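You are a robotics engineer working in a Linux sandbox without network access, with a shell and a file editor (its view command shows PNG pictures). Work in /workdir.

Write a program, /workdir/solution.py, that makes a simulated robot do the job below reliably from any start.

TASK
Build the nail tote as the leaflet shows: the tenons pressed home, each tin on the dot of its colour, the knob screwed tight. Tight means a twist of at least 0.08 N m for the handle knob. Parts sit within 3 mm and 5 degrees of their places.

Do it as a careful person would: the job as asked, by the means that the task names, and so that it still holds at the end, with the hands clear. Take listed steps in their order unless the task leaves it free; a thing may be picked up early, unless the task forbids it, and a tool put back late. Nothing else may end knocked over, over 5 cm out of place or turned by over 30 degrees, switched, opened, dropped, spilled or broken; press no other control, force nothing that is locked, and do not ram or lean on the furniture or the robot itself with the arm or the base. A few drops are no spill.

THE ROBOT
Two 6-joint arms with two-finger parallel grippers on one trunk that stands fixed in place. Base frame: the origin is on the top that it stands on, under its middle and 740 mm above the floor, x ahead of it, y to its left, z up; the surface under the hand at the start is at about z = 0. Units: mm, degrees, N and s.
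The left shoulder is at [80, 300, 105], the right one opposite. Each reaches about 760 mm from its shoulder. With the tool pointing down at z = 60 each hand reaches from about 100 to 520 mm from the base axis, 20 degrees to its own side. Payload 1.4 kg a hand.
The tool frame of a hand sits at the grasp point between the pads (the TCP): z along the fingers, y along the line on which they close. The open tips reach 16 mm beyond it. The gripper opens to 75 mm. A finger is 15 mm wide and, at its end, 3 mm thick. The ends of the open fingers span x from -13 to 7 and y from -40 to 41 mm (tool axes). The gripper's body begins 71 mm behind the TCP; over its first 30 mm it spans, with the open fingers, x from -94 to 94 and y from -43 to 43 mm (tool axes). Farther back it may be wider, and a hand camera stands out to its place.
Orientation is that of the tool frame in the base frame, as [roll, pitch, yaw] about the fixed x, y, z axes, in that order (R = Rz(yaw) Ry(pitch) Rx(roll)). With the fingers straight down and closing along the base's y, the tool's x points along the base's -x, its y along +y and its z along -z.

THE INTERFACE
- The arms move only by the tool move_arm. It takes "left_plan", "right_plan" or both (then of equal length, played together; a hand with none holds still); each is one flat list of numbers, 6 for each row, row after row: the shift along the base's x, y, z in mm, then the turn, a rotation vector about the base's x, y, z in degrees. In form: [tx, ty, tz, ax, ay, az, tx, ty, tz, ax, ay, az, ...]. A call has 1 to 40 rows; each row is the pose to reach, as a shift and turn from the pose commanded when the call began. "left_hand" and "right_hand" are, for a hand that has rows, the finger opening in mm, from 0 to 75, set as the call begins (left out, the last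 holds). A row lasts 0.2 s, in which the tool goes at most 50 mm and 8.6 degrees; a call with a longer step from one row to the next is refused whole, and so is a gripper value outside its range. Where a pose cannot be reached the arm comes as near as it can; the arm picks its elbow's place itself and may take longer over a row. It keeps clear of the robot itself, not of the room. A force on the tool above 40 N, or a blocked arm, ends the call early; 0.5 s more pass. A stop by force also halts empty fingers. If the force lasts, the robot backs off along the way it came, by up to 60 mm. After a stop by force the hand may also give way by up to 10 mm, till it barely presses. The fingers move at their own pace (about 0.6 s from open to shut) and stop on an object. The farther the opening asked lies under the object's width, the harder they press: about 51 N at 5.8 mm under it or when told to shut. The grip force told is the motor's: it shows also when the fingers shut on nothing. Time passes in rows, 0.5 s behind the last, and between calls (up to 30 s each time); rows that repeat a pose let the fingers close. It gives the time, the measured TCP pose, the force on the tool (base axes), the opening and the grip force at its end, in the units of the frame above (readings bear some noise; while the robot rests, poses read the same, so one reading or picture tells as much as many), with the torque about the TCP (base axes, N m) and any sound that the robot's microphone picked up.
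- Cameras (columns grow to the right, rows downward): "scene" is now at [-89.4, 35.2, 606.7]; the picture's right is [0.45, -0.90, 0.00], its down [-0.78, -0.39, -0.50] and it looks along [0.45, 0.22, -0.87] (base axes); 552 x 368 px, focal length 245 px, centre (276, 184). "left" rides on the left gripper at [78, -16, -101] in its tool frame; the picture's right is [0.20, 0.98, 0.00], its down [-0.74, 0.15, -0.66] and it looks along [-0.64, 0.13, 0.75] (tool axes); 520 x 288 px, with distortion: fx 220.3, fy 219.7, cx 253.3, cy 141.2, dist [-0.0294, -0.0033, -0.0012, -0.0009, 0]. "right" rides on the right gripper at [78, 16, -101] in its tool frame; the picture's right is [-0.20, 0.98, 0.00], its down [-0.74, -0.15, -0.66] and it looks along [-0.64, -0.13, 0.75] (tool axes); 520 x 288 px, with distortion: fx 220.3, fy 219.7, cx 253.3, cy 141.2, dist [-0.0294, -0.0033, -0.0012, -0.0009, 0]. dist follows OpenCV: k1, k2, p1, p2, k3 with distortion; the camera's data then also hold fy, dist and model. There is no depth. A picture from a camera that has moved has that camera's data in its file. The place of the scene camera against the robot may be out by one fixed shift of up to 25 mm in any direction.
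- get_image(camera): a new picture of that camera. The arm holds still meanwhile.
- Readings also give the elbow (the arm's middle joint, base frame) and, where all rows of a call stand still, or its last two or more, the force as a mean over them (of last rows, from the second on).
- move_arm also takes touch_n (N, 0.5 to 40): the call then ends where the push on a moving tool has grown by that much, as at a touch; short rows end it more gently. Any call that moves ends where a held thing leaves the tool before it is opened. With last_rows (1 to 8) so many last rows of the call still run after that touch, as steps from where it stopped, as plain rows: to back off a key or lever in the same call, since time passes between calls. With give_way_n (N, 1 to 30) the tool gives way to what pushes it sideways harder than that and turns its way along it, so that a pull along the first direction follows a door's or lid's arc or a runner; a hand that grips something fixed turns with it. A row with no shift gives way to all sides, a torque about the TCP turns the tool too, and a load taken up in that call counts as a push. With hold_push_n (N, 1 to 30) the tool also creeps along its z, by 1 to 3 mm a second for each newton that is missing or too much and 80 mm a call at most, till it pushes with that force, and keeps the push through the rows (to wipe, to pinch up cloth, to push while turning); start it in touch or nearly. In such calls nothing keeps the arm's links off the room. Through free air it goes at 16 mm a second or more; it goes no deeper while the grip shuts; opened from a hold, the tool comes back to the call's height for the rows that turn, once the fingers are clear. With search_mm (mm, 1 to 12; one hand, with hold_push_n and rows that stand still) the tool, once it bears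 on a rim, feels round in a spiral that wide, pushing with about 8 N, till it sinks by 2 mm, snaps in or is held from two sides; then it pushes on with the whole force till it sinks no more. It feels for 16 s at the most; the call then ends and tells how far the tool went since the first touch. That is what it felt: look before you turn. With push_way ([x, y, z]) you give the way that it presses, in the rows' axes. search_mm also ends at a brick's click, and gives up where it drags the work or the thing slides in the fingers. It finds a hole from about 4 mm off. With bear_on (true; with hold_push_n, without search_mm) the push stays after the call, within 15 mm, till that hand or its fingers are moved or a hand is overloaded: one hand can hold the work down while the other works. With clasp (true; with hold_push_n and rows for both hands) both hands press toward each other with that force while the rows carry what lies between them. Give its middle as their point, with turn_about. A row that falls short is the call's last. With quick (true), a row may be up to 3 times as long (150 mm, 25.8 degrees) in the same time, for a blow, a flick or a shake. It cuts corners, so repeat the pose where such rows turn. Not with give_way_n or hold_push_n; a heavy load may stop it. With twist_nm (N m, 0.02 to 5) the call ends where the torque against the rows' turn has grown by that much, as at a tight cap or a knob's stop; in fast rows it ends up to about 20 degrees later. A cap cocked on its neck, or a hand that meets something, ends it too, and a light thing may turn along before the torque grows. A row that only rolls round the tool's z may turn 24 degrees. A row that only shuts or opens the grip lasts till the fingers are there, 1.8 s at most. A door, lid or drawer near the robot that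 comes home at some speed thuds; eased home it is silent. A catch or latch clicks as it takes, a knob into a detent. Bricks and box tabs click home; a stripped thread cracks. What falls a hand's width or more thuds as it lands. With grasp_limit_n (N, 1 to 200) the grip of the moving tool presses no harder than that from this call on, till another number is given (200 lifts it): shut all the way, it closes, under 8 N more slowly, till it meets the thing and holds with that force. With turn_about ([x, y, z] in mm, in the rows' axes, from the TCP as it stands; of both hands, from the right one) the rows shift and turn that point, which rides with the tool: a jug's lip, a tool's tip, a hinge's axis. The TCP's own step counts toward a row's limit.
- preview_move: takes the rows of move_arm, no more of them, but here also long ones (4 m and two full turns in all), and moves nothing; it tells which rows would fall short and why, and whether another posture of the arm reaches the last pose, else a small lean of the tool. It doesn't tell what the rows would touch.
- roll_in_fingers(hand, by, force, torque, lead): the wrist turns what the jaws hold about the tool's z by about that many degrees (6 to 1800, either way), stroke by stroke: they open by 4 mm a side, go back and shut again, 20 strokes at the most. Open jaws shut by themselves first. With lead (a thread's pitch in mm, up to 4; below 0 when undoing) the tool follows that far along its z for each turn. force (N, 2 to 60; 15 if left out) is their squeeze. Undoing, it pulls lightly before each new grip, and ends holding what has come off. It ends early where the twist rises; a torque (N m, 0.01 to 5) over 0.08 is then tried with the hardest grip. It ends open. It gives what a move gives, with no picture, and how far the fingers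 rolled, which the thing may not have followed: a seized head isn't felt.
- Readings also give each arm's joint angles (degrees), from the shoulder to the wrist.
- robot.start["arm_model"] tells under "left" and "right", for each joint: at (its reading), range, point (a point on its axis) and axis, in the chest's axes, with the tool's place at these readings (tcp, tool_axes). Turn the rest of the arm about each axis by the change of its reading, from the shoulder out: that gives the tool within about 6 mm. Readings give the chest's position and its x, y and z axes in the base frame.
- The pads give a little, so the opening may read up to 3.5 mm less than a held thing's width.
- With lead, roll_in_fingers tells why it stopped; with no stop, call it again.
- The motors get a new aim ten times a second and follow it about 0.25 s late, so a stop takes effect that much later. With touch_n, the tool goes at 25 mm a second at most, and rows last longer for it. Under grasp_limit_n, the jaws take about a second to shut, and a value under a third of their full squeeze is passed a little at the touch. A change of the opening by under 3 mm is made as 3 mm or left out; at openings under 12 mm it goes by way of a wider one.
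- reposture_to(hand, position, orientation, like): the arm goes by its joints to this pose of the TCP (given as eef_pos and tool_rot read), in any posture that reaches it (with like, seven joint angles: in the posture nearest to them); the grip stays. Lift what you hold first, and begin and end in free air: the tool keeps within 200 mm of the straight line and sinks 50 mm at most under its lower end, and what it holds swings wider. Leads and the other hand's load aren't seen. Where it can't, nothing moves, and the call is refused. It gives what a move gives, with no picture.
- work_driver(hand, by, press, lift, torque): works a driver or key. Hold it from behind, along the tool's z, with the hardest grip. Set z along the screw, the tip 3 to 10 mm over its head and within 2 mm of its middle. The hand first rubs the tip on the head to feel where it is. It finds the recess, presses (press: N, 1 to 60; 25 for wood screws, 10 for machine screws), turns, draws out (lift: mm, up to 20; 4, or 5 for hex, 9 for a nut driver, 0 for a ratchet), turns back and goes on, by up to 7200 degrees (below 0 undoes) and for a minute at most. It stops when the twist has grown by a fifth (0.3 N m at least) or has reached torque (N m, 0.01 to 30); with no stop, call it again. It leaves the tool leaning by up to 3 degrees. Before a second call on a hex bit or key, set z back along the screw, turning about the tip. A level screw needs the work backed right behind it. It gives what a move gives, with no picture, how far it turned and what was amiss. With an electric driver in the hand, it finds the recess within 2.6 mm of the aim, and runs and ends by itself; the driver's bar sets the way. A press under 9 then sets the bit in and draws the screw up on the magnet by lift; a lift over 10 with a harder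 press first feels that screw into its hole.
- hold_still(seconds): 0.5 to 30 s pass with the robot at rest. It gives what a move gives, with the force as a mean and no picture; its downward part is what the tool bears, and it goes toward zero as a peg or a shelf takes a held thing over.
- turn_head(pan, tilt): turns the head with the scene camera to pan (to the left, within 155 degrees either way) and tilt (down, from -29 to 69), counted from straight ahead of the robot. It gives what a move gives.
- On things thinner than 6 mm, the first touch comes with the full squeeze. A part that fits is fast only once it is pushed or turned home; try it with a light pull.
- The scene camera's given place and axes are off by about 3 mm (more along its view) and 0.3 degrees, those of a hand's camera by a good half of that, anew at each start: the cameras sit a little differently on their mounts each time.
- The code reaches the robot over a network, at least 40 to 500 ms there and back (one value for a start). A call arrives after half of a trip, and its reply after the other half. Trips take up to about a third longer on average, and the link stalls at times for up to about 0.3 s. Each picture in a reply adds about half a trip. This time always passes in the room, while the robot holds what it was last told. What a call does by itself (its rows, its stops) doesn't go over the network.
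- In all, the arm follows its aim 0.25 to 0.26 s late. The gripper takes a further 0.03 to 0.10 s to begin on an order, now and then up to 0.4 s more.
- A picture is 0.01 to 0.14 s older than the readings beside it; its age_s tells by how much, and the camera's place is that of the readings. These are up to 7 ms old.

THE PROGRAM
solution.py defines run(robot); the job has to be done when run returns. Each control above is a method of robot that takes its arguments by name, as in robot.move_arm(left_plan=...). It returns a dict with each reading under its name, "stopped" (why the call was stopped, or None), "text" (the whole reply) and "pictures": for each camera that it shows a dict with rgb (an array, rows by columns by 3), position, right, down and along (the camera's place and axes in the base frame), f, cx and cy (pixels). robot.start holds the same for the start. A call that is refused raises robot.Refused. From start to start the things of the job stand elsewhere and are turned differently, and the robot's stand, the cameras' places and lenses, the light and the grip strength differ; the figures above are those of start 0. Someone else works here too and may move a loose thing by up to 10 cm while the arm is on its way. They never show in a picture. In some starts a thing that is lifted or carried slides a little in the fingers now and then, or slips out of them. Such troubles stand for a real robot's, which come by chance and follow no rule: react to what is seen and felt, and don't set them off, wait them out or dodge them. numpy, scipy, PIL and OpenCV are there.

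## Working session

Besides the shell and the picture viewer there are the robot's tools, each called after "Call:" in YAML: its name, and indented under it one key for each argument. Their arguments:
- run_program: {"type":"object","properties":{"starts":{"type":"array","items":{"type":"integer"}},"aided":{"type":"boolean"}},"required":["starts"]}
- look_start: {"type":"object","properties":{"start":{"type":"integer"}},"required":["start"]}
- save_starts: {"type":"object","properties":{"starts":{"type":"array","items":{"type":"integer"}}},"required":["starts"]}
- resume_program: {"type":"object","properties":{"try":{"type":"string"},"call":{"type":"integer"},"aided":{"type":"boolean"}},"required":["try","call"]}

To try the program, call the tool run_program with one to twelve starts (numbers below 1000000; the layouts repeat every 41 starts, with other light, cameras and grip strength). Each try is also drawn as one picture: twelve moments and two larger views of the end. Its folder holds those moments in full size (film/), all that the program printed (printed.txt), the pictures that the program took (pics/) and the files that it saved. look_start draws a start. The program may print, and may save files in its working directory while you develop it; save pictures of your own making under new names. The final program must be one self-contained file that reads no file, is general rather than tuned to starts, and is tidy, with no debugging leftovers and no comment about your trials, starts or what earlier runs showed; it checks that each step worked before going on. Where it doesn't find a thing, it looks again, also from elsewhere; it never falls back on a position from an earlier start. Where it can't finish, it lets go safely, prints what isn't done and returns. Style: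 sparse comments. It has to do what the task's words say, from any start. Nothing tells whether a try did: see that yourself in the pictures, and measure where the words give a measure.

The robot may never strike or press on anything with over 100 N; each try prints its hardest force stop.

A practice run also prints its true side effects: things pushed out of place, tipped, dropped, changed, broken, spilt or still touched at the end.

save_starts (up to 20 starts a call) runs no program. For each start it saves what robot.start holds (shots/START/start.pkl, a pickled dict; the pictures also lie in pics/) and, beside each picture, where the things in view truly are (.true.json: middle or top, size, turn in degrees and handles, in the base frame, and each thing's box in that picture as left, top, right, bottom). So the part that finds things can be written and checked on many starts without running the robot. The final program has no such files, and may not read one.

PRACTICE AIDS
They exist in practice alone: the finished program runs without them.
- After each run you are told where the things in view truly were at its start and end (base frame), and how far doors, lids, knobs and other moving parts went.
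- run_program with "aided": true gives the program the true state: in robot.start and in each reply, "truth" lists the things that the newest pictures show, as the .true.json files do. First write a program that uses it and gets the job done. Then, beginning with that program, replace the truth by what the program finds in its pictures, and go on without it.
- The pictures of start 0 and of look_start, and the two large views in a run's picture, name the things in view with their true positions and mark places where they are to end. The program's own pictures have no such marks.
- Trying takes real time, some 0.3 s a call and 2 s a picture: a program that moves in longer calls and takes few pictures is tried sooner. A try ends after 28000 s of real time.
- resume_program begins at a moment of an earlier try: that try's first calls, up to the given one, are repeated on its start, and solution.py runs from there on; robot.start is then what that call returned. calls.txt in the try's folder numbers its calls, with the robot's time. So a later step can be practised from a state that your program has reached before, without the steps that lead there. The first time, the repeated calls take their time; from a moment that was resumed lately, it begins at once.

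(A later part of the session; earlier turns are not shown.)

```bash
cd /workdir/dev; cat src/d_world.py src/e_room.py
```

```text
# ---------------------------------------------------------------- what is known

class World:
    """A Kalman filter over the poses of all things and the errors of arms and cameras.

    Each node has six unknowns. A thing's pose is kept in the frame of its parent: the table (None),
    the floor of the tote, or the hand that holds it.
    """

    PLAY = np.array([0.2, 0.05, 0.0, 0.04, 0.13, 0.15])
    WOBBLE = np.array([0.15, 0.12, 0.12, 0.15, 0.2, 0.2])

    def __init__(self):
        self.index, self.P = {}, np.zeros((0, 0))
        self.value, self.parent, self.kind = {}, {}, {}
        self.joints, self.opening, self.mount = {}, {}, {}
        self.shunned = {side: [] for side in SIGN}
        self.put("head", np.eye(4), [11, 11, 11, 0, 0, 0])
        self.put("scene", np.eye(4), [2, 2, 4, 0.35, 0.35, 0.35])
        for side in SIGN:
            self.put(side + " base", np.eye(4), [14, 8, 3, 0.9, 0.9, 0.5])
            self.put(side + " camera", np.eye(4), [1.3, 1.3, 2.3, 0.15, 0.15, 0.15])
            self.put(side + " zero", np.zeros(6), [0.8, 0.8, 1.2, 2.8, 1.8, 1.8])
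            self.put(side + " wobble", np.zeros(6), self.WOBBLE)

    def put(self, name, value, sigma, parent=None, kind=None):
        if name not in self.index:
            self.index[name] = slice(len(self.P), len(self.P) + 6)
            self.P = np.pad(self.P, (0, 6))
        i = self.index[name]
        self.P[i], self.P[:, i] = 0, 0
        self.value[name], self.parent[name] = value, parent
        self.doubt(name, sigma)
        if kind:
            self.kind[name] = kind

    def doubt(self, name, sigma):
        i = self.index[name]
        self.P[i, i] += np.diag(np.square(sigma)) + 1e-6 * np.eye(6)

    def doubt_in_hand(self, name, sigma):
        """Adds doubt along and about the axes of the tool that holds the thing."""
        i, T = self.index[name], self.value[name]
        A = np.array([offset(inv(T) @ nudge(0.01 * e) @ T) / 0.01 for e in np.eye(6)]).T * sigma
        self.P[i, i] += A @ A.T

    def hang(self, name, parent, sigma, T=None):
        T = self.where(name) if T is None else T
        self.put(name, inv(self.where(parent)) @ T, sigma, parent)

    def solids(self):
        things = [(name, SHAPES[kind], self.where(name)) for name, kind in self.kind.items()]
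        return things + [(name, solid, self.where("racks") @ T) for name, solid, T in FIXTURES if "racks" in self.index]

    def load(self, side):
        return next((name for name in self.kind if self.parent[name] == side), None)

    def arm_moved(self, side, q, lag, opening):
        """New joint readings: the part of the error that belongs to one posture fades."""
        joints = q + sag(side, q) - self.PLAY * np.tanh(3 * lag)
        if side in self.joints:
            moved = abs(joints - self.joints[side])
            keep = np.exp(-np.minimum(moved, 0.5) / 2 - moved.max() / 25)
            i = self.index[side + " wobble"]
            self.P[i] *= keep[:, None]
            self.P[:, i] *= keep
            self.doubt(side + " wobble", self.WOBBLE * np.sqrt(1 - keep ** 2))
            self.value[side + " wobble"] = self.value[side + " wobble"] * keep
        self.joints[side], self.opening[side] = joints, opening

    def base(self, side):
        at = shift(*arm_base(side))
        return at @ self.value[side + " base"] @ inv(at)

    def where(self, name):
        if name is None:
            return np.eye(4)
        if name in SIGN:
            return self.base(name) @ fk(name, self.joints[name] + self.value[name + " zero"]
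                                        + self.value[name + " wobble"])
        return self.where(self.parent[name]) @ self.value[name]

    def eye(self, view):
        if view.camera == "scene":
            return self.value["head"] @ view.read @ self.value["scene"]
        return self.where(view.camera) @ self.mount[view.camera] @ self.value[view.camera + " camera"]

    def chain(self, name):
        if name in SIGN:
            return [name + " base", name + " zero", name + " wobble"]
        return [name] + self.chain(self.parent[name]) if name else []

    def correct(self, name, d):
        v = self.value[name]
        self.value[name] = v + d if v.ndim == 1 else v @ nudge(d)

    def slope(self, nodes, function):
        """How a pose, given by function, shifts and turns for each unknown."""
        A, back = np.zeros((6, len(self.P))), inv(function())
        for name in set(nodes):
            kept = self.value[name]
            for k in range(6):
                self.correct(name, np.eye(6)[k] * 0.01)
                A[:, self.index[name].start + k] = offset(function() @ back) / 0.01
                self.value[name] = kept
        return A

    def spread(self, name, frame):
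        """The standard errors of a thing's pose against another, along its own axes."""
        A = self.slope(self.chain(name) + self.chain(frame), lambda: inv(self.where(name)) @ self.where(frame))
        return np.sqrt(np.diag(A @ self.P @ A.T))

    def outlines(self, view, names):
        back = inv(self.eye(view))
        blockers = [(solid, back @ T) for _, solid, T in self.solids()]
        return {name: Outline(view, SHAPES[self.kind[name]], back @ self.where(name), blockers) for name in names}

    def observe(self, view, names, surprises=()):
        """Fits the edges of these things to the picture. Returns, for each, the share that matched.

        A surprise is a thing that may have moved more than the filter expects; it has to earn its place.
        """
        seen = {k: o for k, o in self.outlines(view, names).items() if o.weight.sum() > 6}
        if not seen:
            return {}
        calm, fits = self.P, [EdgeFit(self, view, seen)]
        for name in surprises:
            moved = [k for k in seen if name in self.chain(k)]
            if moved:
                self.P = calm.copy()
                self.unsettle(name, 5.0)
                fits.append(EdgeFit(self, view, seen))
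                fits[-1].score -= 5 + 0.04 * sum(seen[k].weight.sum() for k in moved)
        self.P = calm
        return self.accept(max(fits, key=lambda fit: fit.score), 0.3)

    def unsettle(self, name, size):
        """A held thing may slide between the pads, any other on the table."""
        if self.parent[name] in SIGN:
            self.doubt_in_hand(name, size * np.array([1, 0.03, 1, 0.08, 0.8, 0.08]))
        else:
            self.doubt(name, size * np.array([1, 1, 0, 0, 0, 0.5]))

    def observe_fingers(self, view):
        """Finds how a hand's camera sits on its mount. The view must not be masked yet."""
        side = view.camera
        fingers = FingerOutline(self.opening[side], inv(self.eye(view)) @ self.where(side))
        return self.accept(EdgeFit(self, view, {side: fingers}), 0.4)

    def accept(self, fit, least):
        if fit.cover < least:
            return {}
        for name, i in self.index.items():
            self.correct(name, fit.root[i] @ fit.z)
        P = fit.P - fit.root @ (np.eye(len(fit.z)) - np.linalg.inv(fit.H)) @ fit.root.T
        self.P = (P + P.T) / 2
        return fit.shares


class EdgeFit:
    """Moves the outlines of some things onto the edges of one picture, as far as the filter allows."""

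    def __init__(self, world, view, seen):
        self.view, self.P = view, world.P
        own = ["head", "scene"] if view.camera == "scene" else world.chain(view.camera) + [view.camera + " camera"]
        A = np.vstack([world.slope(own + world.chain(k), lambda k=k: inv(world.eye(view)) @ world.where(k))
                       for k in seen])
        variance, axes = np.linalg.eigh(A @ world.P @ A.T)
        use = variance > 1e-7
        self.root = world.P @ A.T @ axes[:, use] / np.sqrt(variance[use])
        self.moves = (A @ self.root).reshape(len(seen), 6, -1)
        self.owner = np.concatenate([np.full(len(o.weight), k) for k, o in enumerate(seen.values())])
        self.points, self.ahead, self.weight = (np.concatenate([getattr(o, field) for o in seen.values()])
                                                for field in ("points", "ahead", "weight"))
        starts, reach = self.guesses()
        self.score, self.z, match, self.H = max((self.descend(z, reach) for z in starts), key=lambda r: r[0])
        self.cover = np.average(match, weights=self.weight)
        self.shares = {name: np.average(match[self.owner == k], weights=self.weight[self.owner == k])
                       for k, name in enumerate(seen)}

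    def project(self, z):
        """Pixels, edge normals and the pixels' slopes against z."""
        P, Q = self.points.copy(), self.ahead.copy()
        for k, move in enumerate(self.moves):
            i, T = self.owner == k, nudge(move @ z)
            P[i], Q[i] = apply(T, P[i]), apply(T, Q[i])
        uv = self.view.pixel(P)
        normal = unit(self.view.pixel(Q) - uv)[:, ::-1] * [-1, 1]
        D = np.stack([self.view.pixel(P + 0.1 * e) - uv for e in np.eye(3)], -1) / 0.1
        D = np.concatenate([D, np.radians(np.cross(P[:, None], D))], -1)
        return uv, normal, D @ self.moves[self.owner]

    def guesses(self):
        """Starting points: a grid along the least certain directions, best matches first."""
        uv, normal, D = self.project(np.zeros(self.root.shape[1]))
        J = (D * normal[..., None]).sum(1)
        variance, axes = np.linalg.eigh(J.T @ (J * self.weight[:, None]) / self.weight.sum())
        size = np.sqrt(np.maximum(variance[::-1], 0))
        wide = min(int((size > 1.2).sum()), 3)
        out = [np.zeros(len(size))]
        if wide:
            step = max(1.5, np.prod(6 * size[:wide] / 3500 ** (1 / wide)) ** (1 / wide))
            ticks = [np.arange(-np.ceil(3 * s / step), np.ceil(3 * s / step) + 1) * step / s for s in size[:wide]]
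            grid = np.array(list(itertools.product(*ticks)))
            grid = grid[norm(grid) < 3.8]
            Z = grid @ axes[:, ::-1][:, :wide].T
            i = np.unique(np.searchsorted(np.cumsum(self.weight), np.linspace(0, self.weight.sum() - 0.01, 300)))
            rest = norm(size[wide:])
            blur = float(np.clip(round(max(step / 1.5, rest)), 1, 4))
            score = self.view.edginess(uv[i] + np.einsum("nak,gk->gna", D[i], Z), normal[i], blur).mean(1)
            score -= 0.002 * norm(grid) ** 2
            for _ in range(4):
                k = score.argmax()
                out.append(Z[k])
                score[norm((grid - grid[k]) * size[:wide]) < 2.2 * step] = -9
            return out, float(np.clip(2 * max(step, rest) + 1, 3, 10))
        return out, float(np.clip(3 * norm(size), 2, 5))

    def descend(self, z, reach):
        for reach in [r for r in (reach, reach / 1.6, reach / 2.5) if r > 1.7] + [1.5, 1.2]:
            uv, normal, D = self.project(z)
            J = (D * normal[..., None]).sum(1)
            place, strength = self.view.edges(uv, normal, np.ceil(reach) + 1)
            strength *= self.view.sample(self.view.free, uv)[:, None]
            start, rows = z, np.arange(len(uv))
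            for _ in range(3):
                miss = place - (J @ (z - start))[:, None]
                match = strength / (1 + (miss / (0.6 * reach)) ** 2) ** 2
                k = match.argmax(1)
                w = match[rows, k] * self.weight * 2.5 / max(1.0, reach / 1.5) ** 2
                H = J.T @ (J * w[:, None]) + np.eye(len(z))
                z = z + np.linalg.solve(H, J.T @ (w * miss[rows, k]) - z)
        return match[rows, k] @ self.weight - 0.4 * z @ z, z, match[rows, k], H


# ---------------------------------------------------------------- keeping clear

PARKED = {side: pose(down(55 * s, 25), [170, 470 * s, 235]) for side, s in SIGN.items()}
# Balls (x, z, radius) that fill the upper arm, the forearm and the wrist, from the far joint of each.
LIMBS = ([(0, 0, 48), (0, -60, 40)],
         [(0, 0, 46), (-8, -40, 46), (-20, -85, 40), (-30, -130, 40), (-40, -175, 42), (-45, -215, 46)],
         [(-4, -45, 44), (0, -5, 34), (-40, -2, 34), (-70, -3, 36)])


def hand_balls(side, opening):
    """Balls (x, y, z, radius) that fill a hand, in its tool frame."""
    balls = []
    for z in (14.5, 9, 2, -6, -15, -26, -39, -53):
        r = np.interp(-z, [-16, 4, 16, 38, 60], [3, 6, 9, 18, 26]) / 2
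        back = np.interp(-z, [-14, 20, 62], [-9, -37, -90])
        for x in np.linspace(back + r, 6.5 - r, 4):
            balls += [[x, s * (opening / 2 + r), z, r] for s in (-1, 1)]
    wide = max(43, opening / 2 + 14) - 8
    balls += [[x, y * wide, z, 8] for x in np.linspace(-86, 0, 5) for y in (-1, -0.5, 0, 0.5, 1) for z in (-71, -93)]
    balls += [[-44, 0, z, 31] for z in (-115, -145)]
    lens = np.array([80, -16 * SIGN[side], -104])
    balls += [[*((1 - t) * np.array([-15, 0, -116]) + t * lens - [0, 0, 6 * t]), 7] for t in np.linspace(0, 0.85, 7)]
    return np.array(balls + [[*lens, 20]], float)


class Room:
    """The free space around one arm and what it holds, with everything else as it stands now.

    Things named in without are left out; the other arm, if named there, counts as parked. It also stands at
    the tool poses in later. With sight, the line from the camera to the fingertips has to stay free as well.
    """

    MAST = [[6, 0, 25, 54], [3, 0, 80, 42], [-10, 0, 140, 34], [-20, 0, 195, 32], [-35, 0, 250, 34], [-45, 0, 310, 38],
            [-55, 0, 370, 40], [-65, 0, 430, 40], [-80, 0, 500, 60], [-90, 0, 600, 90]]
    MOUNT = [[62, 300, 40, 58], [66, 296, 95, 58], [70, 300, 128, 52], [70, 215, 36, 30], [86, 232, 40, 22],
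             [78, 350, 45, 38], [60, 144, 71, 3], [42, 98, 103, 3], [25, 49, 147, 3]]
    FAR, CRUISE = 40.0, 72.0

    def __init__(self, world, side, opening=None, without=(), loaded=True, later=(), sight=False, berth=22):
        self.side, self.base, self.shunned = side, world.base(side), world.shunned[side]
        self.hand = hand_balls(side, world.opening[side] if opening is None else opening)
        if sight:
            lens = world.mount[side][:3, 3]
            self.hand = np.r_[self.hand, [[*(lens + t * ([0, 0, 14] - lens)), 3] for t in np.linspace(0.2, 0.8, 9)]]
        load = world.load(side)
        if load and loaded:
            bulk = SHAPES[world.kind[load]].bulk
            self.hand = np.r_[self.hand, np.c_[apply(world.value[load], bulk), np.zeros(len(bulk))]]
        self.solids = []
        for name, solid, T in world.solids():
            if name != load and name not in without:
                corners = apply(T, solid.corners)
                self.solids.append((solid, inv(T), corners.min(0) - self.FAR, corners.max(0) + self.FAR))
        other = OTHER[side]
        stands = [PARKED[other] if other in without else world.where(other), *later]
        self.robot = np.vstack([self.MAST, self.MOUNT, np.multiply(self.MOUNT, [1, -1, 1, 1]),
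                                *(self.arm_balls(world, other, T) + [0, 0, 0, berth] for T in stands)])

    @classmethod
    def arm_balls(cls, world, side, T=None):
        hand = hand_balls(side, world.opening[side])
        q = ik(side, inv(world.base(side)) @ (world.where(side) if T is None else T))
        return np.column_stack(cls.balls(side, world.base(side), np.r_[hand[hand[:, 3] > 10], hand[::3]], q))

    @staticmethod
    def balls(side, base, hand, q):
        T, (shoulder, elbow, wrist, knuckle) = links(side, q)
        across = unit(np.cross(elbow - shoulder, wrist - elbow))
        limbs = []
        for (a, b), balls in zip(((shoulder, elbow), (elbow, wrist), (wrist, knuckle)), LIMBS):
            along = unit(b - a)
            limbs += [b + x * np.cross(across, along) + z * along for x, z, _ in balls]
        points = np.concatenate([hand[:, :3] @ back_turn(T[..., :3, :3]) + T[..., None, :3, 3],
                                 np.stack(limbs, -2)], -2)
        return apply(base, points), np.r_[hand[:, 3], [r for balls in LIMBS for _, _, r in balls]]

    def gaps(self, q, fine=False):
        """For each set of true joint angles: the least gap to any thing, and to the table.

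        With fine, gaps at the fingertips count for more, as these can be placed exactly.
        """
        points, radii = self.balls(self.side, self.base, self.hand, q)
        P, r = points.reshape(-1, 3), np.broadcast_to(radii, points.shape[:-1]).ravel()
        gap = np.full(len(P), self.FAR)
        x, y, z = np.ascontiguousarray(P.T)
        for solid, back, low, high in self.solids:
            i = np.flatnonzero(z - r < high[2])
            i = i[(x[i] + r[i] > low[0]) & (x[i] - r[i] < high[0])]
            i = i[(y[i] + r[i] > low[1]) & (y[i] - r[i] < high[1])]
            if len(i):
                gap[i] = np.minimum(gap[i], solid.distance(apply(back, P[i])) - r[i])
        gain = np.ones(len(radii))
        if fine:
            gain[:len(self.hand)] = np.interp(self.hand[:, 2], [-55, -10, 10], [1, 3, 4])
        gap, height = gap.reshape(points.shape[:-1]) * gain, (points[..., 2] - radii) * gain
        return np.minimum(gap.min(-1), self.apart(points, radii)), height.min(-1)

    def apart(self, points, radii):
        """The least gap between these balls of the arm and the rest of the robot."""
        few = np.flatnonzero((np.arange(len(radii)) % 3 == 0) | (radii > 10))
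        A, B = points[..., few, :], self.robot[:, :3]
        apart = np.sqrt(np.maximum((A * A).sum(-1)[..., None] + (B * B).sum(1) - 2 * A @ B.T, 0))
        return (apart - self.robot[:, 3] - radii[few, None]).min((-1, -2))

    def spare(self, P):
        """How far these points are from all things."""
        gaps = [solid.distance(apply(back, P)) for solid, back, _, _ in self.solids]
        return np.min(gaps + [norm(P - ball[:3]) - ball[3] for ball in self.robot], 0)

    def joints(self, T):
        return ik(self.side, inv(self.base) @ T)

    def slack(self, Q):
        """Degrees left to the joint limits and to postures that the robot has refused."""
        return np.min([slack(Q)] + [abs(Q - q).max(-1) - 5 for q in self.shunned], 0)

    def ease(self, *stages):
        """How well the arm takes each run of tool poses: the least of its gaps in mm and its slack in like measure."""
        Q = self.joints(np.array(stages))
        ease = np.array(np.minimum(3 * self.slack(Q).min(0) - 3, self.FAR))
        for q in Q:
            if (ease > 0).any():
                gap, height = self.gaps(q[ease > 0], True)
                ease[ease > 0] = np.minimum(ease[ease > 0], np.minimum(gap, 2 * height))
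        return ease

    def route(self, start, goal, margin=22.0):
        """A smooth path between two postures, bent away from whatever is near, and the gap it has to spare."""
        t = np.linspace(0, 1, 26)[:, None]
        t = t * t * (3 - 2 * t) * 0.4 + t * 0.6
        bends = np.c_[3 * t * (1 - t) ** 2, 3 * t * t * (1 - t)]
        straight, (end_gaps, end_heights) = start + (goal - start) * t, self.gaps(np.array([start, goal]))
        room = min(3.0, self.slack(start), self.slack(goal))

        def judge(pulls):
            Q = straight + bends @ pulls
            tools = fk(self.side, Q)[..., :3, 3]
            away = np.stack([norm(tools - tools[:, :1]), norm(tools - tools[:, -1:])], -1)
            gap, height = self.gaps(Q)
            short = np.maximum(np.minimum((end_gaps + 0.2 * away).min(-1), margin) - gap,
                               (np.minimum((end_heights + 0.4 * away).min(-1), self.CRUISE) - height) / 2)
            short = np.maximum(short, 0) + 5 * np.maximum(room - self.slack(Q), 0)
            length = norm(np.diff(tools, axis=1)).sum(1) + 2 * norm(np.diff(Q, axis=1)).sum(1)
            return length + 12 * short.sum(1) + 60 * short.max(1), short.max(1), np.minimum(gap, height).min(1)

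        random = np.random.default_rng(len(self.shunned))
        best = np.zeros((2, 6))
        cost, short, gap = (v[0] for v in judge(best[None]))
        for k in range(50):
            if short < 1 + k / 6:
                break
            size = np.array([22, 25, 22, 28, 18, 25]) * random.choice([0.15, 0.4, 1.0], (20, 1, 1))
            pulls = best * (k > 2) + size * (random.normal(size=(20, 2, 6)) + random.normal(size=(20, 1, 6)))
            results = judge(pulls)
            i = results[0].argmin()
            if results[0][i] < cost:
                best, (cost, short, gap) = pulls[i], (v[i] for v in results)
        return straight + bends @ best, gap - min(*end_gaps, *end_heights, 10)
```

```bash
cd /workdir/dev; cat src/f_rig.py src/g_find.py
```

```text
# ---------------------------------------------------------------- moving the arms

class Trouble(Exception):
    """A step did not work."""


class Blocked(Trouble):
    """An arm finds no free way."""


class Lost(Trouble):
    """A thing is not where it was thought to be."""

    def __init__(self, name):
        super().__init__(f"the {name} is not where it was")
        self.name = name


class Dropped(Lost):
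    """A thing has left the fingers."""


class Arm:
    """One arm's readings and its command. The joints stick: each trails its command by a band that grows with load."""

    STIFFNESS = np.array([80, 80, 80, 10, 10, 10]) * 1000 * np.radians(1) ** 2

    def __init__(self, side):
        self.side, self.command, self.friction = side, None, np.ones(6)

    def read(self, reply, weight):
        roll, pitch, yaw = reply[self.side + "_tool_rot"]
        self.pose = pose(Rz(yaw) @ Ry(pitch) @ Rx(roll), reply[self.side + "_eef_pos"])
        self.q = ik(self.side, self.pose)
        self.opening = float(reply[self.side + "_gripper_width"])
        self.force, self.torque = (np.array(reply[f"{self.side}_ft_{k}"], float) for k in ("force", "torque"))
        self.bias = weight * jacobian(self.side, self.q)[2] / self.STIFFNESS
        if self.command is None:
            self.command = self.pose

    @property
    def aim(self):
        return ik(self.side, self.command)

    @property
    def lag(self):
        return self.aim - self.q - self.bias

    def band(self, q):
        return self.friction * ([0.45, 0.32, 0.42, 0.83, 0.85, 0.95] + abs(burden(self.side, q)) * [0, 0.13, 0.13, 0.4, 0.5, 0])

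    def lead(self, path):
        """Joint commands that draw the joints along this path in spite of their friction."""
        at, aim, out = self.q.copy(), self.aim, []
        for q in path:
            moves = abs(q - at) > 0.1
            aim = np.where(moves, q + self.bias + self.band(q) * np.sign(q - at), aim)
            at = np.where(moves, q, at)
            out.append(aim)
        return out

    def learn(self, way):
        """Adapts to the lag of the joints that have just been moving the given way."""
        miss = np.clip(self.lag * way / self.band(self.q) - 1, -0.6, 0.6) * abs(way)
        self.friction = np.clip(self.friction + 0.07 * miss, 0.6, 1.6)


class Rig:
    """The robot as the job uses it: poses are true ones, as far as the filter knows them."""

    def __init__(self, robot):
        self.robot, self.world = robot, World()
        self.arms, self.yielding, self.snaps = {side: Arm(side) for side in SIGN}, False, 0
        self.take(robot.start)

    def take(self, reply):
        self.reply = self.listen(reply)
        for side, arm in self.arms.items():
            arm.read(reply, WEIGHT.get(self.world.kind.get(self.world.load(side)), 0.2))
            self.world.arm_moved(side, arm.q, arm.lag, arm.opening)
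        return reply

    def listen(self, reply):
        self.snaps += "snap" in reply["text"]
        return reply

    def view(self, camera, picture=None, masked=True):
        view = View(camera, picture or self.listen(self.robot.get_image(camera=camera))["pictures"][camera])
        if camera in SIGN and camera not in self.world.mount:
            self.world.mount[camera] = inv(self.arms[camera].pose) @ view.read
        if masked:
            back = inv(self.world.eye(view))
            for side in SIGN:
                for hull in gripper_hulls(self.arms[side].opening):
                    view.mask(apply(back @ self.world.where(side), hull))
                if side != camera:
                    for ball in Room.arm_balls(self.world, side):
                        if ball[3] > 10:
                            view.mask(apply(back, ball[:3]) + np.c_[circle(ball[3], n=10), np.zeros(10)])
        return view

    def send(self, side, aims, opening=None, **options):
        """Plays joint commands as rows, 40 to a call. Returns the last reply."""
        arm, poses = self.arms[side], []
        last = arm.command
        for q in aims:
            T = fk(side, np.clip(q, LIMITS[:, 0] + 0.7, LIMITS[:, 1] - 0.7))
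            step = offset(inv(last) @ T)
            n = int(max(norm(step[:3]) / 46, norm(step[3:]) / 8)) + 1
            poses += [blend(last, T, (k + 1) / n) for k in range(n)]
            last = T
        for first in range(0, len(poses), 40):
            chunk = self.vet(side, poses[first:first + 40])
            hand = {} if opening is None else {side + "_hand": float(opening)}
            reply = self.take(self.robot.move_arm(**self.rows(side, chunk), **hand, **options))
            arm.command, stop, short = chunk[-1], reply["stopped"], "out of reach" in reply["text"]
            if stop or short:
                self.anchor()
            load = self.world.load(side)
            if load and arm.opening < 2.5:
                raise Dropped(load)
            if short:
                self.world.shunned[side].append(arm.q)
                raise Blocked(f"the {side} arm fell short")
            if stop and "torque grew" not in stop:
                raise Trouble(stop)
        return reply

    def rows(self, side, poses):
        start = self.arms[side].command
        rows = [np.r_[T[:3, 3] - start[:3, 3], vrot(T[:3, :3] @ start[:3, :3].T)] for T in poses]
        return {side + "_plan": np.ravel(rows).tolist()}

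    def vet(self, side, poses):
        """Asks the robot about rows that come near its own body. An idle other arm makes way for them."""
        if not self.crowded(side, np.array(poses)):
            return poses
        text = self.robot.preview_move(**self.rows(side, poses))["text"]
        short = re.search(r"fall short: row ([\d, ]+)", text)
        if not short:
            return poses
        print("  !! preview", text[:200])  #D
        rows = [int(row) for row in re.findall(r"\d+", short[1])]
        if rows[-1] == len(rows) < len(poses):
            step = offset(inv(self.arms[side].command) @ poses[len(rows)])
            if norm(step[:3]) < 49 and norm(step[3:]) < 8.5:
                return poses[len(rows):]
        if "other arm" in text and not self.world.load(OTHER[side]) and not self.yielding:
            self.yielding = True
            try:
                self.go(OTHER[side], PARKED[OTHER[side]])
                return self.vet(side, poses)
            finally:
                self.yielding = False
        self.world.shunned[side].append(ik(side, poses[rows[0] - 1]))
        raise Blocked(f"the {side} arm would meet the robot")

    def crowded(self, side, T):
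        """Whether the arm, at these tool poses, comes near the other one or near the robot's body."""
        room = Room(self.world, side, loaded=False)
        return room.apart(*room.balls(side, room.base, room.hand, ik(side, T))).min() < 15

    def anchor(self):
        """Sets the commands of both arms afresh where they stand."""
        for side, arm in self.arms.items():
            arm.command = arm.pose
            with contextlib.suppress(self.robot.Refused):
                self.take(self.robot.reposture_to(hand=side, position=list(self.reply[side + "_eef_pos"]),
                                                  orientation=list(self.reply[side + "_tool_rot"]),
                                                  like=list(self.reply[side + "_joint angles"])))

    def reading_for(self, side, T):
        arm, world = self.arms[side], self.world
        back = inv(world.base(side))
        q = arm.q + ik(side, back @ T) - ik(side, back @ world.where(side))
        return q - sag(side, q) + sag(side, arm.q)

    def follow(self, side, path, opening=None, **options):
        arm = self.arms[side]
        before = ([arm.q] + list(path))[max(0, len(path) - 3)]
        reply = self.send(side, arm.lead(path), opening, **options)
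        arm.learn(np.sign(path[-1] - before) * (abs(path[-1] - before) > 0.5))
        return reply

    @staticmethod
    def easing(rows):
        """Shares of the way, row by row, for a move that starts and ends gently."""
        n = int(np.ceil(rows)) + (2 if rows > 1 else 0)
        speed = np.minimum(np.minimum(np.arange(n) + 1, n - np.arange(n) - 0.5) / 2.2, 1)
        return np.cumsum(speed) / speed.sum()

    def line(self, side, T, pace=25.0, opening=None, **options):
        """Takes the tool to pose T; the hand, or what it holds, goes straight."""
        load = self.world.load(side)
        held = self.world.value[load] if load else np.eye(4)
        start = self.world.where(side)
        step = offset(inv(start) @ T)
        shares = self.easing(max(norm(step[:3]) / pace, norm(step[3:]) / (pace / 5), 0.1))
        path = [self.reading_for(side, blend(start @ held, T @ held, t) @ inv(held)) for t in shares]
        return self.follow(side, path, opening, **options)

    def go(self, side, T, opening=None, without=(), pace=36.0):
        """Takes the tool to pose T, round whatever is in the way."""
        width = max(opening or 0, self.arms[side].opening)
        room, alone = Room(self.world, side, width, without), Room(self.world, side, width, (OTHER[side], *without))
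        start, goal = room.joints(self.world.where(side)), room.joints(T)
        if room.slack(goal) < 0 or room.gaps(goal[None])[0] < min(alone.gaps(goal[None])[0], 12):
            raise Blocked(f"the {side} arm cannot stand there")
        path, spare = room.route(start, goal)
        if spare < -5:
            raise Blocked(f"the {side} arm finds no way")
        tools = fk(side, path)
        steps = np.array([offset(inv(a) @ b) for a, b in zip(tools, tools[1:])])
        rows = np.r_[0, np.cumsum(np.maximum(norm(steps[:, :3]), 5.5 * norm(steps[:, 3:])) / pace + 1e-4)]
        timed = np.array([np.interp(self.easing(rows[-1]) * rows[-1], rows, q) for q in path.T]).T
        self.follow(side, [self.reading_for(side, room.base @ fk(side, q)) for q in timed], opening)

    def lever(self, side, point):
        """The Jacobian for a point that rides with the tool."""
        arm = self.arms[side]
        J = jacobian(side, arm.q)
        J[:3] += np.radians(np.cross(J[3:].T, arm.pose[:3, :3] @ point)).T
        return J

    def press(self, side, force, point=(0, 0, 0), rows=4):
        """Builds up a force at a point of the tool, by letting each joint's command run ahead."""
        arm = self.arms[side]
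        lag = self.lever(side, point)[:3].T @ force / Arm.STIFFNESS
        goal = arm.q + arm.bias + lag + arm.band(arm.q) * np.tanh(lag)
        return self.send(side, [arm.aim + (goal - arm.aim) * min(1, (k + 1) / rows) for k in range(rows + 1)])

    def guide(self, side, poses, forces, point):
        """Takes the tool through poses, row by row, while a point of it pushes with the given forces."""
        J = self.lever(side, point)[:3]
        aims = self.arms[side].lead([self.reading_for(side, T) for T in poses])
        return self.send(side, [aim + J.T @ force / Arm.STIFFNESS for aim, force in zip(aims, forces)])

    def relax(self, side):
        arm = self.arms[side]
        self.send(side, [arm.aim + (arm.q + arm.bias - arm.aim) * t for t in (0.5, 1)])

    def miss(self, side, T, point=(0, 0, 0)):
        """How far a point of the tool, and the tool's turn, are from where they would be at pose T."""
        now = self.world.where(side)
        return np.r_[apply(T, point) - apply(now, point), vrot(T[:3, :3] @ now[:3, :3].T)]

    def settle(self, side, T, within=0.7, point=(0, 0, 0), weights=(1, 1, 0.4, 1, 1, 1), tries=5):
        """Closes the last millimetre, with as few joints as will do."""
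        arm, weights = self.arms[side], np.array(weights, float)
        for _ in range(tries):
            miss = self.miss(side, T, point) * weights
            if norm(miss) < within:
                return True
            J = self.lever(side, point) * weights[:, None]
            best = (np.inf, None)
            for free in itertools.product((False, True), repeat=6):
                free = np.array(free)
                step = np.zeros(6)
                step[free] = np.linalg.lstsq(J[:, free], miss, rcond=None)[0]
                cost = norm(J @ step - miss) ** 2 + (0.13 * norm(J.T[free])) @ (0.13 * norm(J.T[free]))
                best = min(best, (cost, step), key=lambda b: b[0])
            step, band = best[1], arm.band(arm.q)
            way = np.sign(step)
            lag = arm.lag * way
            ahead = np.where(lag > 0.3 * band, np.clip(lag, 0.7 * lag + 0.3 * band, 1.6 * band + 1.2), band)
            ahead += np.minimum(0.85 * abs(step), 3) + World.PLAY * (1 - np.tanh(3 * lag))
            self.send(side, [np.where(step == 0, arm.aim, arm.q + arm.bias + way * ahead)] * 2)
        return norm(self.miss(side, T, point) * weights) < within

    def grip(self, side, opening, **options):
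        self.send(side, [self.arms[side].aim] * 4, opening, **options)
        return self.arms[side].opening


# ---------------------------------------------------------------- finding things

# Red, green and blue as shares of the bare table's, which takes out the light's colour and strength.
PAINT = {"red": (1.12, 0.49, 0.57), "yellow": (1.33, 1.25, 0.52), "blue": (0.39, 0.67, 1.28),
         "orange": (1.31, 0.86, 0.54), "white": (1.39, 1.58, 1.98), "black": (0.37, 0.41, 0.54),
         "knob": (1.08, 0.52, 0.63), "green": (0.26, 0.42, 0.41), "wood": (1.15, 1.15, 1.15), "slot": (0.5, 0.5, 0.5)}


def shade(ratio):
    return np.log(ratio) @ np.array([[0.14, 1, 0.5], [0.14, -1, 0.5], [0.14, 0, -1]], np.float32)


class Survey:
    """A picture spread out on level planes over the table, as if seen from straight above."""

    STEP = 2.5
    GRID = np.stack(np.meshgrid(np.arange(-120, 720, STEP), np.arange(-480, 520, STEP), indexing="ij"), -1)

    def __init__(self, world, view):
        self.world, self.view, self.eye = world, view, world.eye(view)
        self.bare = 1.0
        colours, seen = self.level(0)
        seen &= (abs(self.GRID - [250, -30]) < [330, 300]).all(-1) & (abs(colours[..., 0] / colours[..., 2] - 1.85) < 0.65)
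        self.bare = np.median(colours[seen], 0) if seen.sum() > 50 else np.array([165, 135, 95], np.float32)

    def level(self, height):
        P = apply(inv(self.eye), np.dstack([self.GRID, np.full(self.GRID.shape[:2], height)]))
        uv = self.view.pixel(P)
        seen = (self.view.sample(self.view.free, uv) > 0) & (P[..., 2] > 30) & (norm(P) < 4 * (self.eye[2, 3] - height))
        return (self.view.sample(self.view.rgb, uv).astype(np.float32) + 8) / self.bare, seen

    @staticmethod
    def likeness(colours, name):
        """From 0 to 1: how like a paint each colour is, with or without gloss on it."""
        paints = [shade(PAINT[name] + gloss * np.array(PAINT["white"])) for gloss in (0, 0.07, 0.15, 0.24)]
        return np.exp(-np.min([np.square(shade(colours) - paint).sum(-1) for paint in paints], 0) / 0.07)

    def stencil(self, size, yaw, *patches):
        """A square of the plane with these outlines, turned by yaw, filled with their values."""
        n = int(size / 2 / self.STEP)
        image = np.zeros((2 * n + 1, 2 * n + 1, np.size(patches[0][1])), np.float32)
        for loop, value in patches:
            corners = (loop @ Rz(yaw)[:2, :2].T / self.STEP + n)[:, ::-1]
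            cv2.fillPoly(image, [np.round(corners * 16).astype(np.int32)], np.atleast_1d(value).tolist(), shift=4)
        return image

    def best(self, scores, yaws, height):
        k, *cell = np.unravel_index(np.argmax(scores), np.shape(scores))
        return pose(Rz(yaws[k]), [*self.GRID[tuple(cell)], height]), scores[k][tuple(cell)]

    def floor(self):
        """The best place for the floor's pattern of dots and slots, and how well it matches."""
        colours, seen = self.level(FLOOR_TOP)
        image = (shade(colours) * seen[..., None]).astype(np.float32)
        image = (image - cv2.GaussianBlur(image, (0, 0), 6)) * seen[..., None]
        marks = [(circle(11, *at), shade(PAINT[name])) for name, at in DOTS.items()]
        marks += [(slot, shade(PAINT["slot"])) for slot in SLOTS]
        yaws, scores = np.arange(-180, 180, 5), []
        for yaw in yaws:
            inside = self.stencil(260, yaw, (rectangle(225, 120), 1))
            pattern = cv2.GaussianBlur(self.stencil(260, yaw, *marks), (0, 0), 1.2)
            pattern = (pattern - cv2.GaussianBlur(pattern, (0, 0), 6)) * inside
            match = sum(cv2.filter2D(image[..., k], -1, pattern[..., k]) for k in range(3))
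            energy = cv2.filter2D(np.square(image).sum(-1), -1, inside)
            scores.append(match / np.sqrt((np.maximum(energy, 0) + 5) * np.square(pattern).sum()))
        return self.best(scores, yaws, FLOOR_TOP)

    def racks(self):
        """The best place for the two green sides in their rack, and how well it matches."""
        colours, seen = self.level(44)
        green = (self.likeness(colours, "green") * seen).astype(np.float32)
        yaws, scores = np.arange(-20, 21, 4), []
        for yaw in yaws:
            pattern = self.stencil(340, yaw, (rectangle(110, 270, 46), -1), (rectangle(76, 230, 46), 1))
            scores.append(cv2.filter2D(green, -1, pattern) / (pattern > 0).sum())
        return self.best(scores, yaws, 0)

    def shows(self, name):
        """Whether the top of a tin or of the knob has its colour where it is thought to be."""
        radius, height = (9, 16) if name == "knob" else (15, TIN_HEIGHT)
        top = np.c_[np.r_[circle(radius, n=12), circle(radius / 2, n=6)], np.full(18, height)]
        uv = self.view.pixel(apply(inv(self.eye) @ self.world.where(name), top))
        uv = uv[self.view.sample(self.view.free, uv) > 0]
        return len(uv) < 4 or self.likeness((self.view.sample(self.view.rgb, uv) + 8.0) / self.bare, name).mean() > 0.25

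    def round_thing(self, name):
        """The best place for a tin's lid or the knob: a disc of its colour, in the open, with an edge all round."""
        radius, height = (14, 12) if name == "knob" else (TIN_RADIUS, TIN_HEIGHT)
        colours, seen = self.level(height)
        disc = self.stencil(60, 0, (circle(radius - 5), 1))
        score = cv2.filter2D((self.likeness(colours, name) * seen).astype(np.float32), -1, disc / disc.sum())
        rim = []
        for way in circle(1, n=16):
            inner, outer = (np.roll(shade(colours), tuple(-np.round(way * r / self.STEP).astype(int)), (0, 1))
                            for r in (radius - 5, radius + 4))
            rim.append(np.minimum(norm(inner - outer) / 0.25, 1))
        score *= np.mean(rim, 0) ** 2
        solids = [(solid, inv(T)) for other, solid, T in self.world.solids() if other != name]
        while score.max() > 0.1:
            T, match = self.best([score], [0], 0)
            top = T[None, :3, 3] + [0, 0, height]
            if not any(solid.hides(apply(back, self.eye[:3, 3]), apply(back, top))[0]
                       or solid.distance(apply(back, top * [1, 1, 0.5]))[0] < radius - 8 for solid, back in solids):
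                return T, match
            score[norm(self.GRID - T[:2, 3]) < 10] = 0
        return np.eye(4), 0.0
```

```bash
cd /workdir/dev; cat src/h_hands.py
```

```text
# ---------------------------------------------------------------- looking, picking up and putting down

TIPS = (0, 0, 16)
STILL, HALF_TURNS, TURNS = (pose(Rz(np.arange(0, 360, step))) for step in (360, 180, 15))


def raised(T, height):
    return shift(0, 0, height) @ T


class Grasp:
    """A tool pose in a thing's frame, the room beside each finger on taking and leaving, and the rise that frees them."""

    def __init__(self, R, at, width, room, rise, cost=0.0):
        self.G, self.width, self.rise, self.cost = pose(R, at), width, rise, cost
        self.openings = tuple(min(width + 2 * gap, 75) for gap in room)

    def out(self, T, share=1.0):
        way = unit(UP - T[..., :3, 2])
        return pose(T[..., :3, :3], T[..., :3, 3] + way * share * self.rise / np.maximum(way[..., 2:], 0.7))


def round_grasps(kind, tilts=(0, 10, 20, 30, 37, 42, -10, -20), room=11):
    """Fingertips on the top of a tin or on the foot of the knob."""
    out = []
    for tilt in tilts:
        R, sunk = down(0, tilt), 7 * np.cos(np.radians(tilt)) + 6 * abs(np.sin(np.radians(tilt)))
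        at = UP * (sunk + (43.5 if kind == "tin" else 3)) - R @ [-1.5, 0, 9]
        out.append(Grasp(R, at, 40 if kind == "tin" else 28, (room, 4.5), 30, abs(tilt) / 15))
    return out


class Plan:
    """Which hand takes a thing how, and which of the thing's like poses it has at the pick and at the goal."""

    def __init__(self, score=-np.inf, ease=-np.inf, side=None, grasp=None, turn_from=None, turn_to=None):
        self.score, self.ease, self.side, self.grasp = score, ease, side, grasp
        self.turn_from, self.turn_to = turn_from, turn_to


class Hands:
    def __init__(self, robot):
        self.rig = Rig(robot)
        self.world, self.plans, self.missing, self.snaps = self.rig.world, {}, {}, 0

    def look(self, camera, *loose):
        """Takes a picture and fits to it the tote, the racked and held things, and these loose ones."""
        world = self.world
        names = [name for name in world.kind if world.parent[name] or name in ("floor", *loose)]
        surprises = [name for name in names if world.parent[name] in (None, *SIGN)]
        self.view = self.rig.view(camera)
        return world.observe(self.view, names, surprises)

    def spot(self, view, names):
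        """Looks for these things anywhere in a picture. Returns those that it has not found."""
        world, survey, missing = self.world, Survey(self.world, view), []
        for name in names:
            if name == "floor":
                T, match = survey.floor()
                if match > 0.45:
                    world.put(name, T, [12, 12, 0.1, 0.1, 0.1, 3], kind=name)
            elif name == "racks":
                T, match = survey.racks()
                if match > 0.35:
                    world.put(name, T, [12, 12, 0.1, 0.05, 0.05, 3])
                    for part, place in RACKED.items():
                        world.put(part, place, [1, 0.7, 0.3, 1.5, 0.1, 0.4], name, part.split()[0])
            else:
                T, match = survey.round_thing(name)
                if match > 0.55:
                    world.put(name, T, [10, 10, 0.1, 0.1, 0.1, 0], kind="tin" if name in DOTS else name)
            if match <= {"floor": 0.45, "racks": 0.35}.get(name, 0.55):
                missing.append(name)
            else:
                world.observe(view, list(RACKED) if name == "racks" else [name])
        return missing

    def find(self, *names):
        """Finds things from the head, and then from the hands, with the arms out of the way."""
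        for side in SIGN:
            self.park(side)
        for pan in (15, -25, 50):
            self.rig.take(self.rig.robot.turn_head(pan=pan, tilt=60))
            names = self.spot(self.rig.view("scene"), names)
            if not names:
                return
        for side, x, y in [(side, x, y * s) for x, y in ((150, 100), (400, 100), (330, 300)) for side, s in SIGN.items()]:
            self.watch(side, [[x, y, 30]], -30 * SIGN[side], 30, 260)
            names = self.spot(self.rig.view(side), names)
            self.park(side)
            if not names:
                return
        raise Trouble("cannot find " + ", ".join(names))

    def park(self, side):
        if self.world.load(side):
            raise Blocked(f"the {side} hand is busy")
        if norm(self.rig.miss(side, PARKED[side])) > 30:
            self.rig.go(side, PARKED[side])

    def go(self, side, T, **options):
        try:
            self.rig.go(side, T, **options)
        except Blocked:
            self.park(OTHER[side])
            self.rig.go(side, T, **options)

    def viewpoint(self, room, keys, yaw, tilt, distance):
        world, side = self.world, room.side
        mount, best = world.mount[side], (np.inf, None)
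        ray = mount[:3, :3] @ unit(np.array([0, -0.3, 1]))
        balls, solids = Room.arm_balls(world, OTHER[side]), world.solids()
        options = itertools.product(range(-90, 91, 15), range(-45, 31, 15), (1, 1.25, 1.55, 1.9))
        for cost, turn, lean, scale in sorted((abs(a) / 20 + abs(b) / 15 + 4 * (c - 1), a, b, c) for a, b, c in options):
            if cost > best[0]:
                break
            R = down(yaw + turn, tilt + lean)
            eye = keys.mean(0) - R @ ray * distance * scale
            T = pose(R, eye - R @ mount[:3, 3])
            if room.ease(T) > 14:
                way = unit(keys - eye)
                hidden = (norm(np.cross(way[:, None], balls[:, :3] - eye)) < balls[:, 3]).any(1)
                for _, solid, frame in solids:
                    hidden |= solid.hides(apply(inv(frame), eye), apply(inv(frame), keys - 12 * way))
                best = min(best, (cost + 10 * hidden.mean(), T), key=lambda b: b[0])
        return best[1]

    def watch(self, side, keys, yaw, tilt=35, distance=200.0, later=()):
        """Brings a hand's camera to where it sees these points, clear of the other tool's later poses."""
        for berth in (22, 45, 75):
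            room = Room(self.world, side, 75, later=later, berth=berth)
            T = self.viewpoint(room, np.array(keys, float), yaw, tilt, distance)
            if T is not None:
                with contextlib.suppress(Blocked):
                    self.rig.go(side, T, 75)
                    return True
        return False

    def plan(self, name, grasps, turns_from, goal, turns_to, lift, sides=("right", "left")):
        """The best way to take a thing from where it is to the goal, lifting it by so much at both."""
        world, best = self.world, Plan()
        ends = list(zip((world.where(name) @ turns_from, goal @ turns_to), lift))
        if world.parent[name] in SIGN:
            sides, ends[0] = [world.parent[name]], (goal @ turns_to, 0)
            grasps, turns_from = [self.plans[sides[0]].grasp], turns_to
        for side in sides:
            rooms = {opening: Room(world, side, opening, (name, OTHER[side]), False, sight=name in DOTS)
                     for opening in {opening for grasp in grasps for opening in grasp.openings}}
            for grasp in sorted(grasps, key=lambda g: g.cost):
                cost, found = grasp.cost + sides.index(side), []
                for (poses, height), opening in zip(ends, grasp.openings):
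                    if min([20] + [score for score, _, _ in found]) - cost > best.score:
                        room, T = rooms[opening], poses @ grasp.G
                        ease = room.ease(T, grasp.out(T, 0.5), grasp.out(T), raised(T, height))
                        score = np.minimum(ease, 12) + 2 * np.minimum(ease, 4)
                        score -= abs(room.joints(T)[:, 4:] - [90, 0]) @ [0.02, 0.01]
                        found.append((score.max(), ease[score.argmax()], score.argmax()))
                if len(found) == 2 and min(found)[0] - cost > best.score:
                    (_, ease_from, i), (_, ease_to, j) = found
                    best = Plan(min(found)[0] - cost, min(ease_from, ease_to), side, grasp, turns_from[i], turns_to[j])
        return best

    def take(self, name, plan):
        """Brings the fingers round a thing, by sight, and shuts them."""
        world, rig, side, grasp = self.world, self.rig, plan.side, plan.grasp
        if world.parent[name] == side:
            return
        if plan.ease < 0:
            raise Blocked(f"no hand can get at the {name}")
        self.plans[side] = plan

        def tool(share=0.0):
            return grasp.out(world.where(name) @ plan.turn_from @ grasp.G, share)

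        self.go(side, tool(1.2), opening=grasp.openings[0])
        for _ in range(4):
            share = self.look(side, name).get(name, 0)
            if name == "floor" and share < 0.35 or name in PAINT and not Survey(world, self.view).shows(name):
                raise Lost(name)
            rig.line(side, tool(0.75), 8)
            self.look(side, name)
            rig.settle(side, tool(0.75), 1.0, TIPS, (1, 1, 0.2, 0.5, 0.5, 0.5), 3)
            a = rig.miss(side, tool(), TIPS)  #D
            rig.line(side, tool(), 8)
            b = rig.miss(side, tool(), TIPS)  #D
            rig.settle(side, tool(), 1.5, TIPS, (1, 1, 1, 0.3, 0.3, 0.3), 2)
            print("  pick", name, side, a[:3], b[:3], rig.miss(side, tool(), TIPS)[:3], round(plan.ease, 1))  #D
            if abs(rig.miss(side, tool(), TIPS)[2]) < 4:
                break
            rig.line(side, tool(1.2), 10)
        else:
            raise Trouble(f"the fingers do not get round the {name}")
        if not -4 < rig.grip(side, 0) - grasp.width < 2.5:
            self.release(plan.side)
            raise Lost(name)
        error = offset(inv(world.where(side)) @ tool())
        world.put(name, nudge(error * [1, 0, 1, 0, 1, 0]) @ inv(grasp.G), np.zeros(6), side)
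        world.doubt_in_hand(name, [0.8, 0.25, 0.8, 0.4, 0.8, 0.4])

    def pick(self, name, plan, lift):
        """Takes a thing and lifts it by so much; one that is held already is only lifted clear."""
        world, side = self.world, plan.side
        if world.parent[name] == side:
            room, heights = Room(world, side), np.arange(0, 71, 5)
            gaps = room.gaps(room.joints(np.array([raised(world.where(side), h) for h in heights])))
            lift = heights[np.minimum(np.min(gaps, 0), 8).argmax()]
        self.take(name, plan)
        self.rig.line(side, raised(world.where(side), lift), 14)

    def release(self, side):
        rig, plan = self.rig, self.plans[side]
        rig.relax(side)
        rig.grip(side, plan.grasp.openings[1])
        rig.line(side, plan.grasp.out(self.world.where(side)), 14)

    def put_down(self, name, plan, goal, lift):
        """Sets a held thing down on the table."""
        world, rig, side = self.world, self.rig, plan.side

        def tool(height):
            return raised(goal @ plan.turn_to, height) @ inv(world.value[name])

        self.go(side, tool(lift))
        self.look(side)
        rig.line(side, tool(5), 14)
        rig.line(side, tool(-2), 4)
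        rig.relax(side)
        T = world.where(name)
        world.put(name, pose(Rz(heading(T[:, 0])), [*T[:2, 3], goal[2, 3]]), [2, 2, 0.1, 0.1, 0.1, 1])
        self.release(plan.side)
        self.look(side, name)

    def free_spots(self, name, reserved):
        """Places on the table for a tin or the knob, clear of all things and of the reserved floor pose."""
        room = Room(self.world, "left", without=(name, "right"))
        spots = np.array([[x, y, 10] for x in range(60, 501, 20) for y in range(-320, 321, 20)], float)
        spare = np.minimum(room.spare(spots), SHAPES["floor"].distance(apply(inv(reserved), spots)) - 10)
        cost = norm(spots[:, :2] - [240, -150]) - 4 * np.minimum(spare, 80)
        return [shift(*spots[k, :2], 0) for k in np.argsort(cost) if spare[k] > 42]

    def move_aside(self, name, reserved, planner=None):
        """Takes a tin or the knob to a free spot; with a planner, to one from which that finds a good plan."""
        world, start, parent = self.world, self.world.value[name], self.world.parent[name]
        for spot in self.free_spots(name, reserved)[:120:3]:
            plan = self.plan(name, round_grasps(world.kind[name], (0, 15, 30, 42, 50, 58, -15, -30)), TURNS, spot, TURNS, (65, 65))
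            world.value[name], world.parent[name] = spot, None
            good = plan.ease > 2 and (planner is None or planner().ease > 8)
            world.value[name], world.parent[name] = start, parent
            if good:
                self.pick(name, plan, 65)
                self.put_down(name, plan, spot, 65)
                return True
        return False

    def make_handy(self, name, planner):
        """Where no hand can well take a thing to its goal, puts it somewhere better first."""
        if planner().ease < 6 and name != "rod":
            self.move_aside(name, self.world.where("floor"), planner)
```

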